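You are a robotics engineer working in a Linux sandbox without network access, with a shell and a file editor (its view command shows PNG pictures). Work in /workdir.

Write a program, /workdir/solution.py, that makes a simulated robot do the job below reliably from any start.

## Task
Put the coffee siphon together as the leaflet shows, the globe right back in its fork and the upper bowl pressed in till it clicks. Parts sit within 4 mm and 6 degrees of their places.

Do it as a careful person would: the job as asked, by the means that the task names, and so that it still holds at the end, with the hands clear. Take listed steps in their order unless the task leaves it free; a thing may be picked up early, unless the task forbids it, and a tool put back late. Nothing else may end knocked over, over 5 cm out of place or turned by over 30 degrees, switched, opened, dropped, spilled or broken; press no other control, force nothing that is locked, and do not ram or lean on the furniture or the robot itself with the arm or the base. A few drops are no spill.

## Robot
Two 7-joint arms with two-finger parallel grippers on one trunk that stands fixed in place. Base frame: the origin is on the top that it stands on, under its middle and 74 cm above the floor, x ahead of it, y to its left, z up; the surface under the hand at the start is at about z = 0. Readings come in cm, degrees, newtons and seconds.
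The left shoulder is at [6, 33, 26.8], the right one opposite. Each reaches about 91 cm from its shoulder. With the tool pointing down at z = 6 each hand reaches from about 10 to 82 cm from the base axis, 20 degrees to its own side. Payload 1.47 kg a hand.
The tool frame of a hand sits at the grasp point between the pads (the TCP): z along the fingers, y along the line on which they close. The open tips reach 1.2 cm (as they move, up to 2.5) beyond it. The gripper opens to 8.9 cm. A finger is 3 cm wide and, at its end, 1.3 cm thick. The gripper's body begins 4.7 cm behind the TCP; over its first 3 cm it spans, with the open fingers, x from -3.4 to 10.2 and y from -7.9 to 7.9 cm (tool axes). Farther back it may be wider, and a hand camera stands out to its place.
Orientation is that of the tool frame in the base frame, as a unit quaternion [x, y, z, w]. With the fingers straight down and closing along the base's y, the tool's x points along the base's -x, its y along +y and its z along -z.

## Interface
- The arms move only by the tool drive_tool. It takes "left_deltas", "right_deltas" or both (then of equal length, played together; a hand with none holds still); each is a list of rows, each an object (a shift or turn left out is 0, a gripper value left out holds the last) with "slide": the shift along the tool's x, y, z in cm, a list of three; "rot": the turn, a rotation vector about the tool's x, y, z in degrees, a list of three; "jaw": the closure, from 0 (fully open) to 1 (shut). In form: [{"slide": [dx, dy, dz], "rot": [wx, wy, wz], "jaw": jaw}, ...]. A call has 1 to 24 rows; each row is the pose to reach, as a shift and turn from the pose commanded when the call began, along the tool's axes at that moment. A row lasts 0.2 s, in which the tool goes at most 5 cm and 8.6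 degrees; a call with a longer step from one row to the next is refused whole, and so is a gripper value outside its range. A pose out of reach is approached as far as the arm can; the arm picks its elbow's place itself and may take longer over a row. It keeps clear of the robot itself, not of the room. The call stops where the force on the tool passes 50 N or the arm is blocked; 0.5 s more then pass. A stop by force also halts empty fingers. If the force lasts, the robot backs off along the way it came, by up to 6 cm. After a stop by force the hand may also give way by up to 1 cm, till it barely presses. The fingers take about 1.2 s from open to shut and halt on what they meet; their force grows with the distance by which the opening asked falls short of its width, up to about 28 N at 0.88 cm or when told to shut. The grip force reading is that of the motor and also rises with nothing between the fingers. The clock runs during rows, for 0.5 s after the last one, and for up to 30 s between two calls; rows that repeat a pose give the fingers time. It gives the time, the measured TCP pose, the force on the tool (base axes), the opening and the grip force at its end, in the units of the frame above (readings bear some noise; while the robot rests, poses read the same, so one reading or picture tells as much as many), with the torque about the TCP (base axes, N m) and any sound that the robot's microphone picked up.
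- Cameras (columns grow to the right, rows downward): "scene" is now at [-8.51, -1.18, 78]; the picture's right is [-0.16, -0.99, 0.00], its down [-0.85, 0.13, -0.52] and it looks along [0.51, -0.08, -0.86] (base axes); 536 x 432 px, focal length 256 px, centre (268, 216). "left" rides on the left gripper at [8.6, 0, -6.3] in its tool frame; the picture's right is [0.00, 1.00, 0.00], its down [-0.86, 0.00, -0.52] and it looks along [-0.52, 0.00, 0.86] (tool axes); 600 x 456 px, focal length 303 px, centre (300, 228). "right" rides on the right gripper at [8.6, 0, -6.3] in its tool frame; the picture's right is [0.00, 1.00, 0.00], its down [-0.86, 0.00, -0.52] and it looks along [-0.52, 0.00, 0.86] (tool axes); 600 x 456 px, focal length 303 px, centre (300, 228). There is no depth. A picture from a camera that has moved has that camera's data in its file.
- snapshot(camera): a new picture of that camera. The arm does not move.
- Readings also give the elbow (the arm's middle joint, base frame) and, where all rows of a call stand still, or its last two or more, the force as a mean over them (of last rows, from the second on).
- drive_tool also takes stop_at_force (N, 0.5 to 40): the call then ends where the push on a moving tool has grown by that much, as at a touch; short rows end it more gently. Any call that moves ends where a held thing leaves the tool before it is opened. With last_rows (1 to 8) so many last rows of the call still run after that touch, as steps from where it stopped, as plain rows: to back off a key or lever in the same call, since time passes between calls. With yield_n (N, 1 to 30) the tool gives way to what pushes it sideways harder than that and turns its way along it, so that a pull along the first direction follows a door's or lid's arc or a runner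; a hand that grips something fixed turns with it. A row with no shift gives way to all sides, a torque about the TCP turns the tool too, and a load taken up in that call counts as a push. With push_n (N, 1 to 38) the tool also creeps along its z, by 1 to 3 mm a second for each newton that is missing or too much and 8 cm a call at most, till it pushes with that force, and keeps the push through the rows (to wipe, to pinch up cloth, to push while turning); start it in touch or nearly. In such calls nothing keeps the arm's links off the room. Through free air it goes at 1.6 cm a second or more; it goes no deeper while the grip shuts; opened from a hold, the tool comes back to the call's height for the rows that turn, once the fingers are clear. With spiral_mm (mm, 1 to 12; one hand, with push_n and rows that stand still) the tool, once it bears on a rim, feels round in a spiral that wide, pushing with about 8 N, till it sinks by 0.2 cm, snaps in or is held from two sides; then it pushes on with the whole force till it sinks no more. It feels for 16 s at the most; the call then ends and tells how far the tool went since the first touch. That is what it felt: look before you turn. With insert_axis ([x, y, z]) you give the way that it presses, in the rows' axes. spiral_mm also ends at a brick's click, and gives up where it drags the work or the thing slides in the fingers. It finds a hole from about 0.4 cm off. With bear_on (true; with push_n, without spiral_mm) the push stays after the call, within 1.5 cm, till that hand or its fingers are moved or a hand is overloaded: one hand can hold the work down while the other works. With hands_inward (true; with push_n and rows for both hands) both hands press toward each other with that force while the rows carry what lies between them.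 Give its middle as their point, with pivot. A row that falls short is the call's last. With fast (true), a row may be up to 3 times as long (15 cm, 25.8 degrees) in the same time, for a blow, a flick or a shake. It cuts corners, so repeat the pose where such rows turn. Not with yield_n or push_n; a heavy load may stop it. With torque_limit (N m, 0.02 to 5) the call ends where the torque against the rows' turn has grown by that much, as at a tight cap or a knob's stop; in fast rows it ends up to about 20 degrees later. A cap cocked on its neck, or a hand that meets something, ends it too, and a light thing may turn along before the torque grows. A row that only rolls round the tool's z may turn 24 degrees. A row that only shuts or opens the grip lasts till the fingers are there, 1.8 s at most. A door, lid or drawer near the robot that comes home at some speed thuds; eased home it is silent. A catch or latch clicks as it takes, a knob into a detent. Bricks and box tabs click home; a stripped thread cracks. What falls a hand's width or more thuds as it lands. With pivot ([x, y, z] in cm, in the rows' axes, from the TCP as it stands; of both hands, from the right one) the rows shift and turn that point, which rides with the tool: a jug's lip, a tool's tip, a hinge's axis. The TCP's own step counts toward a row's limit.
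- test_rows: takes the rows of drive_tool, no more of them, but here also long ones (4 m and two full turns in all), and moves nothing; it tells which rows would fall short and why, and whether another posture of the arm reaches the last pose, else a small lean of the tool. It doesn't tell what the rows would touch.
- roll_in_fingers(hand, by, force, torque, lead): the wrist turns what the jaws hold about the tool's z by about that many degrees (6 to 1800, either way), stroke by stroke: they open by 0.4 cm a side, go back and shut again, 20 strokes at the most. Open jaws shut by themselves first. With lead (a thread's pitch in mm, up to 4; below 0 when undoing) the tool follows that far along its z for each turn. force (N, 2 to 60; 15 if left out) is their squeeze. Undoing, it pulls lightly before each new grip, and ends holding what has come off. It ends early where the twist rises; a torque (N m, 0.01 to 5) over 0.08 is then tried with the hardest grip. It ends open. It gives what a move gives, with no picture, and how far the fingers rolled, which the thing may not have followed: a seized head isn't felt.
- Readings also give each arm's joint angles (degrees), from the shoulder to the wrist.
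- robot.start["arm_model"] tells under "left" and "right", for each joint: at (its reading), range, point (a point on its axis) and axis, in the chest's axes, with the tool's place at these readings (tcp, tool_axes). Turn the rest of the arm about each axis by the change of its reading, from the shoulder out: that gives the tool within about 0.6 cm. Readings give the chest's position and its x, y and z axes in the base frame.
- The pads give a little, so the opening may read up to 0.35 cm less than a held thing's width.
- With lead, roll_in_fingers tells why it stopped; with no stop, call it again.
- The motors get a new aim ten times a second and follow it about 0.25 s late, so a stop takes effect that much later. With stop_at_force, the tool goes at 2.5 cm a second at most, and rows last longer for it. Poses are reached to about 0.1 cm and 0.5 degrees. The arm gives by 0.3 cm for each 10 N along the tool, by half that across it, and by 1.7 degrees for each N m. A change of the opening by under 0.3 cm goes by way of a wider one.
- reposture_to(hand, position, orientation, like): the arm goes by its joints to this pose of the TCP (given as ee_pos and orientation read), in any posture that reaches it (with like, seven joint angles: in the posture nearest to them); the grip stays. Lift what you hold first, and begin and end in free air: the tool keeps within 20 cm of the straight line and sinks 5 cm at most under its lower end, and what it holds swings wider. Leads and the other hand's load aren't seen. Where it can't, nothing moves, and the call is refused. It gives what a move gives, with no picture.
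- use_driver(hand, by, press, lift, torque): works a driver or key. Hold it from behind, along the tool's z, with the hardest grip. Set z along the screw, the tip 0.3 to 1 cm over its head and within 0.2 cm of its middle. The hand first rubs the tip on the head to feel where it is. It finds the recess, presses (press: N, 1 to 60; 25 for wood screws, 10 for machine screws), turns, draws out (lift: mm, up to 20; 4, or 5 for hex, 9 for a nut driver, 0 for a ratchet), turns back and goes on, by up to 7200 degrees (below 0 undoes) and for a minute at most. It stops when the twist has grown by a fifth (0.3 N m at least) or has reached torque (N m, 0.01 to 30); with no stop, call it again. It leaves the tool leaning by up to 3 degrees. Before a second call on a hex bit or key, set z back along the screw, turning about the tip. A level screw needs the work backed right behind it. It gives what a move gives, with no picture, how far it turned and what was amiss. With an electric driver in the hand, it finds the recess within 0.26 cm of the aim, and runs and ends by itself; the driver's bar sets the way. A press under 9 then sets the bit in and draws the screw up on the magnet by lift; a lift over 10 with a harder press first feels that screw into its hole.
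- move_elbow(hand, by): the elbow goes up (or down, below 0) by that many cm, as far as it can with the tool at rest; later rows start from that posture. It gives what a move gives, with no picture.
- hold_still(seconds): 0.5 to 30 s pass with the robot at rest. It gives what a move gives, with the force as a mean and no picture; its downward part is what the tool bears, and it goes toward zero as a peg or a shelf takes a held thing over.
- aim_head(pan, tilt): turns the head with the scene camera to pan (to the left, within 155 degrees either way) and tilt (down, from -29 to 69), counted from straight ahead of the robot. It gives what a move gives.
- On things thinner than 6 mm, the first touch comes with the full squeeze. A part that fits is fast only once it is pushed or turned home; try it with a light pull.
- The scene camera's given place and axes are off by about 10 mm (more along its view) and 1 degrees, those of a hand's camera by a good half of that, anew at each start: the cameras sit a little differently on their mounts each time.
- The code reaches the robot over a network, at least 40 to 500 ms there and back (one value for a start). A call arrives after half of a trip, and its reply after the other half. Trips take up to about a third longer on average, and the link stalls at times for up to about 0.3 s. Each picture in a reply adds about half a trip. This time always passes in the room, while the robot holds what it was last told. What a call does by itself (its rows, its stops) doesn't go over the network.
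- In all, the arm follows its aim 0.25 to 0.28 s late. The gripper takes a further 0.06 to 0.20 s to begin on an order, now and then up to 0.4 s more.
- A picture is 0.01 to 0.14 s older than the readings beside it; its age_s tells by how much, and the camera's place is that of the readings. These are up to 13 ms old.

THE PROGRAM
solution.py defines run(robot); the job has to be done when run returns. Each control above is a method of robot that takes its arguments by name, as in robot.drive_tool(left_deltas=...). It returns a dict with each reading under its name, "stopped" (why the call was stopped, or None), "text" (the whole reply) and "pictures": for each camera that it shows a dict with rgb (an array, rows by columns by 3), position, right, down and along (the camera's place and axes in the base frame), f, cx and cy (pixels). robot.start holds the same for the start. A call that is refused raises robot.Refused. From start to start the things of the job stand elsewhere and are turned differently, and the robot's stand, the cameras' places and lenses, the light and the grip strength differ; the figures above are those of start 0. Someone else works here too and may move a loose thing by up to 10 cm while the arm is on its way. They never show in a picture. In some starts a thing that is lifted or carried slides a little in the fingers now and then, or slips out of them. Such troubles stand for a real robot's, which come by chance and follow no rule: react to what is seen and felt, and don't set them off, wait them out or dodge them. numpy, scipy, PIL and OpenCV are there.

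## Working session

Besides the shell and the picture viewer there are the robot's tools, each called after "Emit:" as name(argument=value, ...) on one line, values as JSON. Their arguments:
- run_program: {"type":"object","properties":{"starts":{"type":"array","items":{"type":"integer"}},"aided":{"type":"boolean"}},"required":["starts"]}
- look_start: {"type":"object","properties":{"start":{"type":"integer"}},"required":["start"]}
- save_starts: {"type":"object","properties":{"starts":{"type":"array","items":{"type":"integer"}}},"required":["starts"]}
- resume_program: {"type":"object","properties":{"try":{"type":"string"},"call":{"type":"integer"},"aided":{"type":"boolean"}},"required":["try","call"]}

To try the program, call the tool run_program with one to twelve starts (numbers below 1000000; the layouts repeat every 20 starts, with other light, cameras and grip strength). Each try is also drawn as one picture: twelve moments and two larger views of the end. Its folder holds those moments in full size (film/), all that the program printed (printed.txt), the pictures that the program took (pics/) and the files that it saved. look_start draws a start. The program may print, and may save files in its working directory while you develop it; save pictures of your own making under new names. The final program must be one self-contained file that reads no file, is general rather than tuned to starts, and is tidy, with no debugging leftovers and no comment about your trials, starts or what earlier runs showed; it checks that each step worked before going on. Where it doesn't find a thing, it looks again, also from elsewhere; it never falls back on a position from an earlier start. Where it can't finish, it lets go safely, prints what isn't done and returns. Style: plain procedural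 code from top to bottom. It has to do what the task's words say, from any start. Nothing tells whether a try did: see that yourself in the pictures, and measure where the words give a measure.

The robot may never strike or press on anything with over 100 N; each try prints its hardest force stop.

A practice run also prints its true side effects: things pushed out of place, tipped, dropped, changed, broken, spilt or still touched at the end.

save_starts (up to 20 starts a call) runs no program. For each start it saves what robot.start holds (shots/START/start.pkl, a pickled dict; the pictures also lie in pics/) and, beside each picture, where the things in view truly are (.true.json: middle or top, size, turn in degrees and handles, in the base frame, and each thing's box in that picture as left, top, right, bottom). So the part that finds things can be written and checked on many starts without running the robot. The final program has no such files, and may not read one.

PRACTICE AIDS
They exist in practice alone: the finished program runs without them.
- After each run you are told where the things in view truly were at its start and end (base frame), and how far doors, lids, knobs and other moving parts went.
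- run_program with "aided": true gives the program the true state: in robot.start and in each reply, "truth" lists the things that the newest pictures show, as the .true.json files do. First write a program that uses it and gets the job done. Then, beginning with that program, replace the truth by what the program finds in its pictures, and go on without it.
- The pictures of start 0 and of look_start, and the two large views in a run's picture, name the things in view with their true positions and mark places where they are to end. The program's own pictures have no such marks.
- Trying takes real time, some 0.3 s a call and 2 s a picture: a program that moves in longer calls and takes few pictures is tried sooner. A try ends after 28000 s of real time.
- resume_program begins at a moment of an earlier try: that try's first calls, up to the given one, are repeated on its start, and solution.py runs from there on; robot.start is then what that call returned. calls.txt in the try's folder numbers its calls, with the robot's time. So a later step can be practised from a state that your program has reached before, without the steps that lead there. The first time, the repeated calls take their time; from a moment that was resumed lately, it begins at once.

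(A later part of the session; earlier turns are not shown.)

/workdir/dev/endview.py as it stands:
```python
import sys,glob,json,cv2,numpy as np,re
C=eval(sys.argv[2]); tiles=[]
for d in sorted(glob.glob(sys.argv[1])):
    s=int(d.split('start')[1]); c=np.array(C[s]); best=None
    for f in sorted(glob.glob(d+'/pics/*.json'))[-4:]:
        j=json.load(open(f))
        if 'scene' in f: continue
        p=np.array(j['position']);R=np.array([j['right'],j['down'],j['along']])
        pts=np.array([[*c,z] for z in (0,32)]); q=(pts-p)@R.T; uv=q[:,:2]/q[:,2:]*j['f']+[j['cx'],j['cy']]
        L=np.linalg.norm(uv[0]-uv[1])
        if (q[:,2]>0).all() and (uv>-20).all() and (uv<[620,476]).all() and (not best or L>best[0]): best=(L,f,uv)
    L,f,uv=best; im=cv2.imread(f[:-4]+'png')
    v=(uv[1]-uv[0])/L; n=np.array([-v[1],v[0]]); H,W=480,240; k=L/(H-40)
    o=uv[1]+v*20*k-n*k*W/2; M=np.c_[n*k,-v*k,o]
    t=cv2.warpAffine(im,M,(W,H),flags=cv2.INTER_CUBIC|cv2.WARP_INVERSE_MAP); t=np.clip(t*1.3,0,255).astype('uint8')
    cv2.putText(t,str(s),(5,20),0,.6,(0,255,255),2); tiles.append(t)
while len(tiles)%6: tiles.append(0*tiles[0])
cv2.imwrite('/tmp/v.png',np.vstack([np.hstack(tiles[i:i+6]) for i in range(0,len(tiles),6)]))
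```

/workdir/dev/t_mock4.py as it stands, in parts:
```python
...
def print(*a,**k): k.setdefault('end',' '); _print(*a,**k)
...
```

View /tmp/w.png

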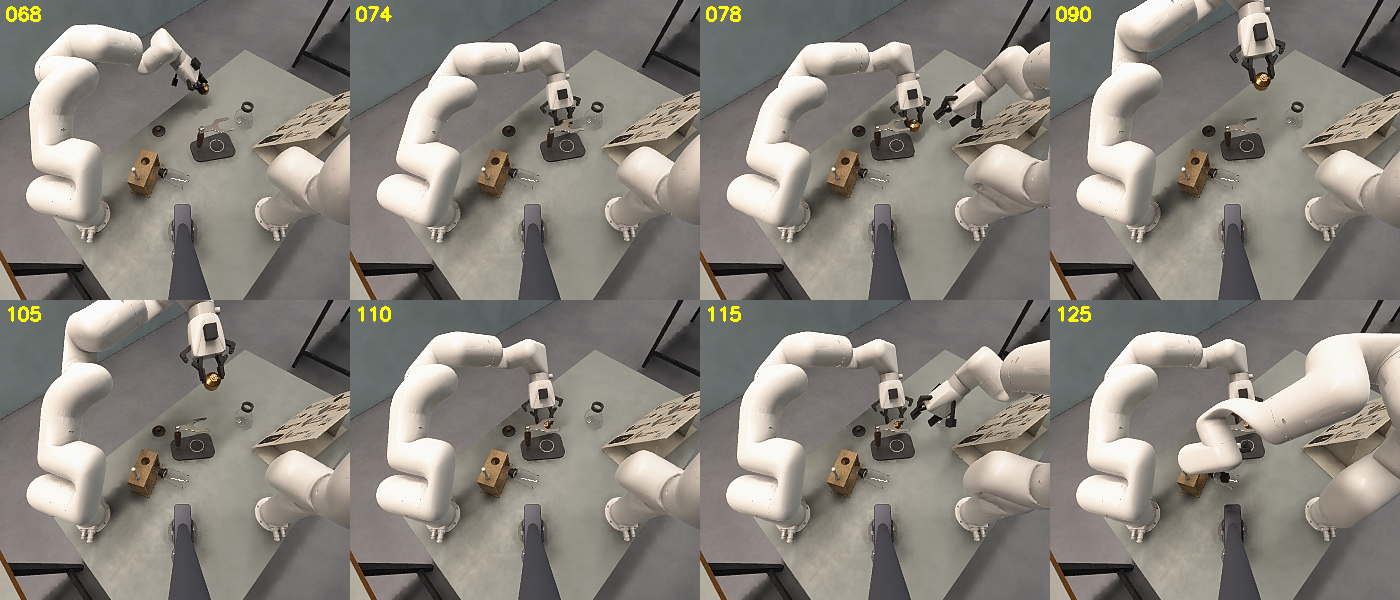

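Emit:
run_program(starts=[372,373,374,375,376,377,378,379,387,399,383,394], aided=false)

```text
start 372: the program ran to its end; ended at 1064 s after 472 calls; force stops 0; side effects: none; picture: runs/043_start372/film.png
truly, at the start (base frame, cm): siphon stand middle [33.4, -21.8, 8.9], turned -149.0 degrees; spirit burner middle [47.1, -6.5, 2.3], turned 84.0 degrees; glass globe middle [55.0, -21.1, 5.6], turned 36.0 degrees; filter rod middle [16.1, 3.9, 12.1], turned 134.0 degrees; siphon lid middle [21.9, 15.2, 1.6], turned -50.0 degrees; upper bowl middle [46.3, 6.2, 2.5], turned -161.0 degrees; leaflet middle [34.8, -53.9, 13.3], turned 140.0 degrees; wooden bowl rest middle [19.2, 0.6, 5.2], turned 134.0 degrees
truly, at the end (base frame, cm): siphon stand middle [33.4, -21.8, 8.9], turned -149.0 degrees; spirit burner middle [32.4, -20.2, 3.7], turned 35.0 degrees; glass globe middle [32.4, -20.2, 12.5], turned 44.0 degrees; siphon lid middle [32.5, -20.2, 29.0], turned -77.0 degrees; upper bowl middle [32.4, -20.2, 18.4], turned 42.0 degrees; leaflet middle [34.8, -53.9, 13.3], turned 140.0 degrees
Trouble: the bowl is not where it was.
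The siphon is put together.

start 373: the program ran to its end; ended at 875 s after 377 calls; force stops 0; side effects: none; picture: runs/043_start373/film.png
truly, at the start (base frame, cm): siphon stand middle [37.7, -13.2, 8.9], turned -28.0 degrees; spirit burner middle [57.2, -15.9, 2.3], turned -83.0 degrees; glass globe middle [43.2, -32.7, 5.6], turned -65.0 degrees; filter rod middle [17.5, -0.7, 12.1], turned 135.0 degrees; siphon lid middle [49.5, -1.1, 1.6], turned 70.0 degrees; upper bowl middle [26.1, 5.0, 2.5], turned -123.0 degrees; wooden bowl rest middle [20.7, -3.9, 5.2], turned 135.0 degrees; leaflet middle [30.1, -58.0, 13.3], turned 136.0 degrees
truly, at the end (base frame, cm): siphon stand middle [37.7, -13.2, 8.9], turned -28.0 degrees; spirit burner middle [36.8, -14.9, 3.7], turned -15.0 degrees; glass globe middle [36.7, -14.9, 12.5], turned -49.0 degrees; siphon lid middle [36.7, -14.9, 29.0], turned 47.0 degrees; upper bowl middle [36.7, -14.9, 18.4], turned -131.0 degrees; leaflet middle [30.1, -58.0, 13.3], turned 136.0 degrees
The siphon is put together.

start 374: the program ran to its end; ended at 881 s after 456 calls; force stops 0; side effects: none; picture: runs/043_start374/film.png
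truly, at the start (base frame, cm): siphon stand middle [38.2, -11.3, 8.9], turned 135.0 degrees; spirit burner middle [54.3, -28.7, 2.3], turned 43.0 degrees; glass globe middle [39.0, -29.6, 5.6], turned 142.0 degrees; filter rod middle [24.3, 15.4, 12.1], turned 143.0 degrees; siphon lid middle [47.9, 3.8, 1.6], turned 123.0 degrees; upper bowl middle [34.6, 4.1, 2.5], turned 144.0 degrees; leaflet middle [34.5, -54.6, 13.3], turned 138.0 degrees; wooden bowl rest middle [28.0, 12.7, 5.2], turned 143.0 degrees
truly, at the end (base frame, cm): siphon stand middle [38.2, -11.3, 8.9], turned 135.0 degrees; spirit burner middle [39.7, -9.9, 3.7], turned 80.0 degrees; glass globe middle [39.5, -9.9, 12.5], turned -169.0 degrees; siphon lid middle [39.5, -10.0, 29.0], turned 111.0 degrees; upper bowl middle [39.5, -9.9, 18.4], turned 41.0 degrees; leaflet middle [34.5, -54.6, 13.3], turned 138.0 degrees
Trouble: the bowl is no longer in the fingers.
The siphon is put together.

start 375: the program ran to its end; ended at 1358 s after 653 calls; force stops 0; side effects: none; picture: runs/043_start375/film.png
truly, at the start (base frame, cm): siphon stand middle [37.8, -18.3, 8.9], turned -43.0 degrees; spirit burner middle [48.2, -6.1, 2.3], turned -35.0 degrees; glass globe middle [57.6, -25.4, 5.6], turned 170.0 degrees; filter rod middle [15.9, 1.4, 12.1], turned 131.0 degrees; siphon lid middle [36.4, 10.9, 1.6], turned -97.0 degrees; upper bowl middle [13.9, -7.9, 2.8], turned 123.0 degrees; wooden bowl rest middle [18.9, -2.0, 5.2], turned 131.0 degrees; leaflet middle [36.5, -52.8, 13.3], turned 132.0 degrees
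truly, at the end (base frame, cm): siphon stand middle [37.8, -18.3, 8.9], turned -43.0 degrees; spirit burner middle [36.4, -19.7, 3.7], turned -27.0 degrees; glass globe middle [36.4, -19.6, 12.5], turned 170.0 degrees; siphon lid middle [36.4, -19.6, 29.0], turned -60.0 degrees; upper bowl middle [36.4, -19.6, 18.4], turned -145.0 degrees; leaflet middle [36.5, -52.8, 13.3], turned 132.0 degrees
Trouble: the lid is not where it was.
Trouble: the lid is no longer in the fingers.
Trouble: the lid is no longer in the fingers.
The siphon is put together.

start 376: the program ran to its end; ended at 673 s after 363 calls; force stops 0; side effects: none; picture: runs/043_start376/film.png
truly, at the start (base frame, cm): siphon stand middle [29.5, -15.3, 8.9], turned 49.0 degrees; spirit burner middle [62.8, -18.5, 2.3], turned -177.0 degrees; glass globe middle [44.0, -22.3, 5.6], turned 133.0 degrees; filter rod middle [20.9, 8.8, 12.1], turned 135.0 degrees; siphon lid middle [17.2, -0.4, 1.6], turned -135.0 degrees; upper bowl middle [53.8, 4.2, 2.5], turned 133.0 degrees; leaflet middle [35.1, -52.6, 13.3], turned 135.0 degrees; wooden bowl rest middle [24.0, 5.7, 5.2], turned 135.0 degrees
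truly, at the end (base frame, cm): siphon stand middle [29.5, -15.3, 8.9], turned 49.0 degrees; spirit burner middle [31.1, -16.6, 3.7], turned 136.0 degrees; glass globe middle [31.2, -16.7, 12.5], turned 124.0 degrees; siphon lid middle [31.1, -16.8, 29.0], turned -141.0 degrees; upper bowl middle [31.2, -16.7, 18.4], turned -25.0 degrees; leaflet middle [35.1, -52.6, 13.3], turned 135.0 degrees
The siphon is put together.

start 377: the program ran to its end; ended at 771 s after 421 calls; force stops 0; side effects: none; picture: runs/043_start377/film.png
truly, at the start (base frame, cm): siphon stand middle [33.0, -18.0, 8.9], turned 169.0 degrees; spirit burner middle [60.4, -25.8, 2.3], turned -74.0 degrees; glass globe middle [47.7, -30.3, 5.6], turned -61.0 degrees; filter rod middle [16.1, 4.3, 12.1], turned 149.0 degrees; siphon lid middle [43.4, 5.0, 1.6], turned -141.0 degrees; upper bowl middle [52.3, 0.5, 2.5], turned 12.0 degrees; leaflet middle [38.4, -56.5, 13.3], turned 134.0 degrees; wooden bowl rest middle [19.9, 2.0, 5.2], turned 149.0 degrees
truly, at the end (base frame, cm): siphon stand middle [33.0, -18.0, 8.9], turned 169.0 degrees; spirit burner middle [33.4, -15.9, 3.7], turned -27.0 degrees; glass globe middle [33.3, -16.0, 12.5], turned -37.0 degrees; siphon lid middle [33.3, -16.1, 29.0], turned -169.0 degrees; upper bowl middle [33.3, -16.0, 18.4], turned -113.0 degrees; leaflet middle [38.4, -56.5, 13.3], turned 134.0 degrees
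Trouble: the leaflet is not where it was.
The siphon is put together.

start 378: the program ran to its end; ended at 904 s after 424 calls; force stops 0; side effects: none; picture: runs/043_start378/film.png
truly, at the start (base frame, cm): siphon stand middle [22.7, 9.6, 8.9], turned 34.0 degrees; spirit burner middle [13.0, 1.7, 2.3], turned -144.0 degrees; glass globe middle [20.1, -15.3, 5.6], turned -129.0 degrees; filter rod middle [43.5, 22.1, 12.1], turned 24.0 degrees; siphon lid middle [43.7, 2.3, 1.6], turned -148.0 degrees; upper bowl middle [54.7, 3.2, 2.5], turned 122.0 degrees; wooden bowl rest middle [39.5, 20.2, 5.2], turned 24.0 degrees
truly, at the end (base frame, cm): siphon stand middle [20.4, 16.2, 8.9], turned 35.0 degrees; spirit burner middle [21.5, 14.5, 3.7], turned -175.0 degrees; glass globe middle [21.5, 14.5, 12.5], turned -169.0 degrees; siphon lid middle [21.5, 14.5, 29.0], turned -115.0 degrees; upper bowl middle [21.5, 14.5, 18.4], turned -144.0 degrees
Trouble: the stand is not where it was.
The siphon is put together.

start 379: the program ran to its end; ended at 893 s after 449 calls; force stops 0; side effects: none; picture: runs/043_start379/film.png
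truly, at the start (base frame, cm): siphon stand middle [44.2, -15.3, 8.9], turned -50.0 degrees; spirit burner middle [57.0, -1.8, 2.3], turned -104.0 degrees; glass globe middle [55.5, -26.6, 5.6], turned 135.0 degrees; filter rod middle [25.8, 8.9, 12.1], turned 122.0 degrees; siphon lid middle [31.3, 19.7, 1.6], turned 152.0 degrees; upper bowl middle [37.9, 0.0, 2.5], turned 120.0 degrees; wooden bowl rest middle [28.3, 5.1, 5.2], turned 122.0 degrees
truly, at the end (base frame, cm): siphon stand middle [44.2, -15.3, 8.9], turned -50.0 degrees; spirit burner middle [42.6, -16.6, 3.7], turned -120.0 degrees; glass globe middle [42.6, -16.5, 12.5], turned -28.0 degrees; siphon lid middle [42.7, -16.4, 29.0], turned 115.0 degrees; upper bowl middle [42.6, -16.5, 18.4], turned 59.0 degrees; leaflet middle [48.9, -60.5, 13.3], turned 123.0 degrees
Trouble: the globe is not where it was.
The siphon is put together.

start 387: the program ran to its end; ended at 1143 s after 583 calls; force stops 0; side effects: none; picture: runs/043_start387/film.png
truly, at the start (base frame, cm): siphon stand middle [6.2, -12.5, 8.9], turned 88.0 degrees; spirit burner middle [7.1, 19.9, 2.3], turned 50.0 degrees; glass globe middle [23.9, 4.9, 5.6], turned -122.0 degrees; filter rod middle [28.2, -31.4, 12.1], turned -69.0 degrees; siphon lid middle [7.9, 8.9, 1.6], turned 170.0 degrees; upper bowl middle [25.3, -7.9, 2.5], turned -129.0 degrees; leaflet middle [48.7, 14.0, 13.3], turned -95.0 degrees; wooden bowl rest middle [26.6, -27.2, 5.2], turned -69.0 degrees
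truly, at the end (base frame, cm): siphon stand middle [6.2, -12.5, 8.9], turned 88.0 degrees; spirit burner middle [8.2, -12.5, 3.7], turned 58.0 degrees; glass globe middle [8.2, -12.6, 12.5], turned -95.0 degrees; siphon lid middle [8.1, -12.7, 29.0], turned 134.0 degrees; upper bowl middle [8.2, -12.6, 18.4], turned -61.0 degrees
Trouble: the burner is not where it was.
Trouble: the bowl is not where it was.
The siphon is put together.

start 399: the program ran to its end; ended at 1008 s after 456 calls; force stops 0; side effects: none; picture: runs/043_start399/film.png
truly, at the start (base frame, cm): siphon stand middle [44.2, -15.3, 8.9], turned -50.0 degrees; spirit burner middle [57.0, -1.8, 2.3], turned -104.0 degrees; glass globe middle [55.5, -26.6, 5.6], turned 135.0 degrees; filter rod middle [25.8, 8.9, 12.1], turned 122.0 degrees; siphon lid middle [31.3, 19.7, 1.6], turned 152.0 degrees; upper bowl middle [37.9, 0.0, 2.5], turned 120.0 degrees; wooden bowl rest middle [28.3, 5.1, 5.2], turned 122.0 degrees
truly, at the end (base frame, cm): siphon stand middle [44.2, -15.3, 8.9], turned -50.0 degrees; spirit burner middle [42.6, -16.6, 3.7], turned -102.0 degrees; glass globe middle [42.7, -16.5, 12.5], turned 140.0 degrees; siphon lid middle [42.6, -16.6, 29.0], turned 104.0 degrees; upper bowl middle [42.7, -16.5, 18.4], turned 74.0 degrees
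Trouble: the lid is not where it was.
The siphon is put together.

start 383: the program ran to its end; ended at 1545 s after 709 calls; force stops 0; side effects: none; picture: runs/043_start383/film.png
truly, at the start (base frame, cm): siphon stand middle [35.9, -24.0, 8.9], turned -144.0 degrees; spirit burner middle [37.9, -3.2, 2.3], turned -56.0 degrees; glass globe middle [53.1, -31.2, 5.6], turned -174.0 degrees; filter rod middle [23.8, 13.8, 12.1], turned 123.0 degrees; siphon lid middle [49.6, -18.5, 1.6], turned 59.0 degrees; upper bowl middle [33.6, -0.8, 2.5], turned -34.0 degrees; leaflet middle [39.1, -55.4, 13.3], turned 133.0 degrees; wooden bowl rest middle [26.2, 10.1, 5.2], turned 123.0 degrees
truly, at the end (base frame, cm): siphon stand middle [35.9, -24.0, 8.9], turned -144.0 degrees; spirit burner middle [34.8, -22.4, 3.7], turned 25.0 degrees; glass globe middle [34.7, -22.4, 12.5], turned 56.0 degrees; siphon lid middle [34.7, -22.3, 29.0], turned -109.0 degrees; upper bowl middle [34.7, -22.4, 18.4], turned 123.0 degrees; leaflet middle [39.1, -55.4, 13.3], turned 133.0 degrees
Trouble: the globe is no longer in the fingers.
Trouble: the globe is no longer in the fingers.
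Trouble: the bowl is no longer in the fingers.
The siphon is put together.

start 394: the program ran to its end; ended at 793 s after 404 calls; force stops 0; side effects: none; picture: runs/043_start394/film.png
truly, at the start (base frame, cm): siphon stand middle [38.2, -11.3, 8.9], turned 135.0 degrees; spirit burner middle [54.3, -28.7, 2.3], turned 43.0 degrees; glass globe middle [39.0, -29.6, 5.6], turned 142.0 degrees; filter rod middle [24.3, 15.4, 12.1], turned 143.0 degrees; siphon lid middle [47.9, 3.8, 1.6], turned 123.0 degrees; upper bowl middle [34.6, 4.1, 2.5], turned 144.0 degrees; leaflet middle [34.5, -54.6, 13.3], turned 138.0 degrees; wooden bowl rest middle [28.0, 12.7, 5.2], turned 143.0 degrees
truly, at the end (base frame, cm): siphon stand middle [38.2, -11.3, 8.9], turned 135.0 degrees; spirit burner middle [39.6, -10.0, 3.7], turned 75.0 degrees; glass globe middle [39.6, -9.8, 12.5], turned -179.0 degrees; siphon lid middle [39.7, -9.8, 29.0], turned 108.0 degrees; upper bowl middle [39.6, -9.8, 18.4], turned -126.0 degrees; leaflet middle [34.5, -54.6, 13.3], turned 138.0 degrees
The siphon is put together.
```

```bash
cd /workdir && cat > /tmp/e.py <<'E'
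import numpy as np
D={372:((33.4,-21.8,-149),(32.4,-20.2),(32.4,-20.2),(32.4,-20.2),(32.5,-20.2)),
373:((37.7,-13.2,-28),(36.8,-14.9),(36.7,-14.9),(36.7,-14.9),(36.7,-14.9)),
374:((38.2,-11.3,135),(39.7,-9.9),(39.5,-9.9),(39.5,-9.9),(39.5,-10.0)),
375:((37.8,-18.3,-43),(36.4,-19.7),(36.4,-19.6),(36.4,-19.6),(36.4,-19.6)),
376:((29.5,-15.3,49),(31.1,-16.6),(31.2,-16.7),(31.2,-16.7),(31.1,-16.8)),
377:((33.0,-18.0,169),(33.4,-15.9),(33.3,-16.0),(33.3,-16.0),(33.3,-16.1)),
378:((20.4,16.2,35),(21.5,14.5),(21.5,14.5),(21.5,14.5),(21.5,14.5)),
379:((44.2,-15.3,-50),(42.6,-16.6),(42.6,-16.5),(42.6,-16.5),(42.7,-16.4)),
387:((6.2,-12.5,88),(8.2,-12.5),(8.2,-12.6),(8.2,-12.6),(8.1,-12.7)),
399:((44.2,-15.3,-50),(42.6,-16.6),(42.7,-16.5),(42.7,-16.5),(42.6,-16.6)),
383:((35.9,-24.0,-144),(34.8,-22.4),(34.7,-22.4),(34.7,-22.4),(34.7,-22.3)),
394:((38.2,-11.3,135),(39.6,-10.0),(39.6,-9.8),(39.6,-9.8),(39.7,-9.8))}
C={}
for s,(st,*p) in D.items():
    a=np.radians(st[2]-90); c=np.array(st[:2])+2*np.array([np.cos(a),np.sin(a)])
    print(s,np.round(np.linalg.norm(np.array(p)-c,axis=1),2)); C[s]=p[2]
open('/tmp/C.txt','w').write(repr(C))
E
python3 /tmp/e.py; python3 dev/endview.py 'runs/043_*' "$(cat /tmp/C.txt)"
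echo slips; grep -c "no longer in the fingers" runs/04[23]_*/printed.txt | grep -v ':0'
cmp solution.py runs/043_start372/solution.py && cmp solution.py runs/042_start360/solution.py && echo same
python3 - <<'E'
import ast,re
s=open('/workdir/solution.py').read(); t=ast.parse(s)
names=[n.name for n in t.body if isinstance(n,(ast.FunctionDef,ast.ClassDef))]
for n in t.body:
    if isinstance(n,ast.Assign):
        names+=[x.id for tg in n.targets for x in ast.walk(tg) if isinstance(x,ast.Name)]
print('unused:',[n for n in names if len(re.findall(r'\b'+n+r'\b',s))<2])
E
```

```text
372 [0.12 0.12 0.12 0.17]
373 [0.08 0.09 0.09 0.09]
374 [0.09 0.12 0.12 0.16]
375 [0.07 0.17 0.17 0.17]
376 [0.09 0.21 0.21 0.21]
377 [0.14 0.09 0.09 0.1 ]
378 [0.08 0.08 0.08 0.08]
379 [0.07 0.11 0.11 0.19]
387 [0.07 0.03 0.03 0.16]
399 [0.07 0.09 0.09 0.07]
383 [0.08 0.03 0.03 0.09]
394 [0.12 0.09 0.09 0.12]
slips
runs/042_start362/printed.txt:2
runs/042_start363/printed.txt:2
runs/042_start365/printed.txt:1
runs/043_start374/printed.txt:1
runs/043_start375/printed.txt:2
runs/043_start383/printed.txt:3
same
unused: ['run']
```

View /tmp/v.png

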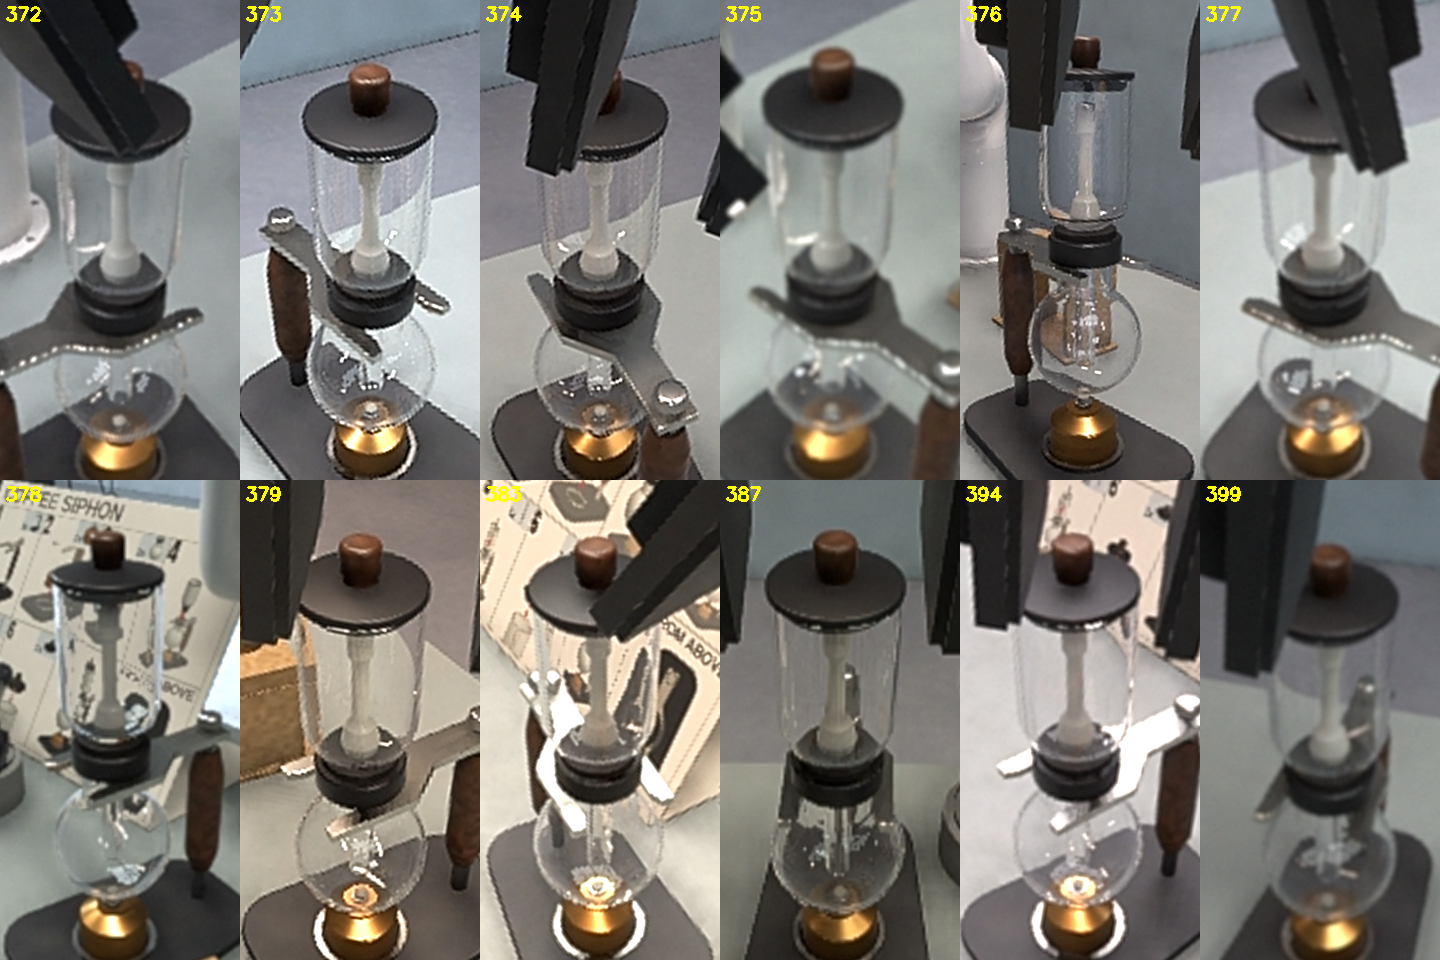

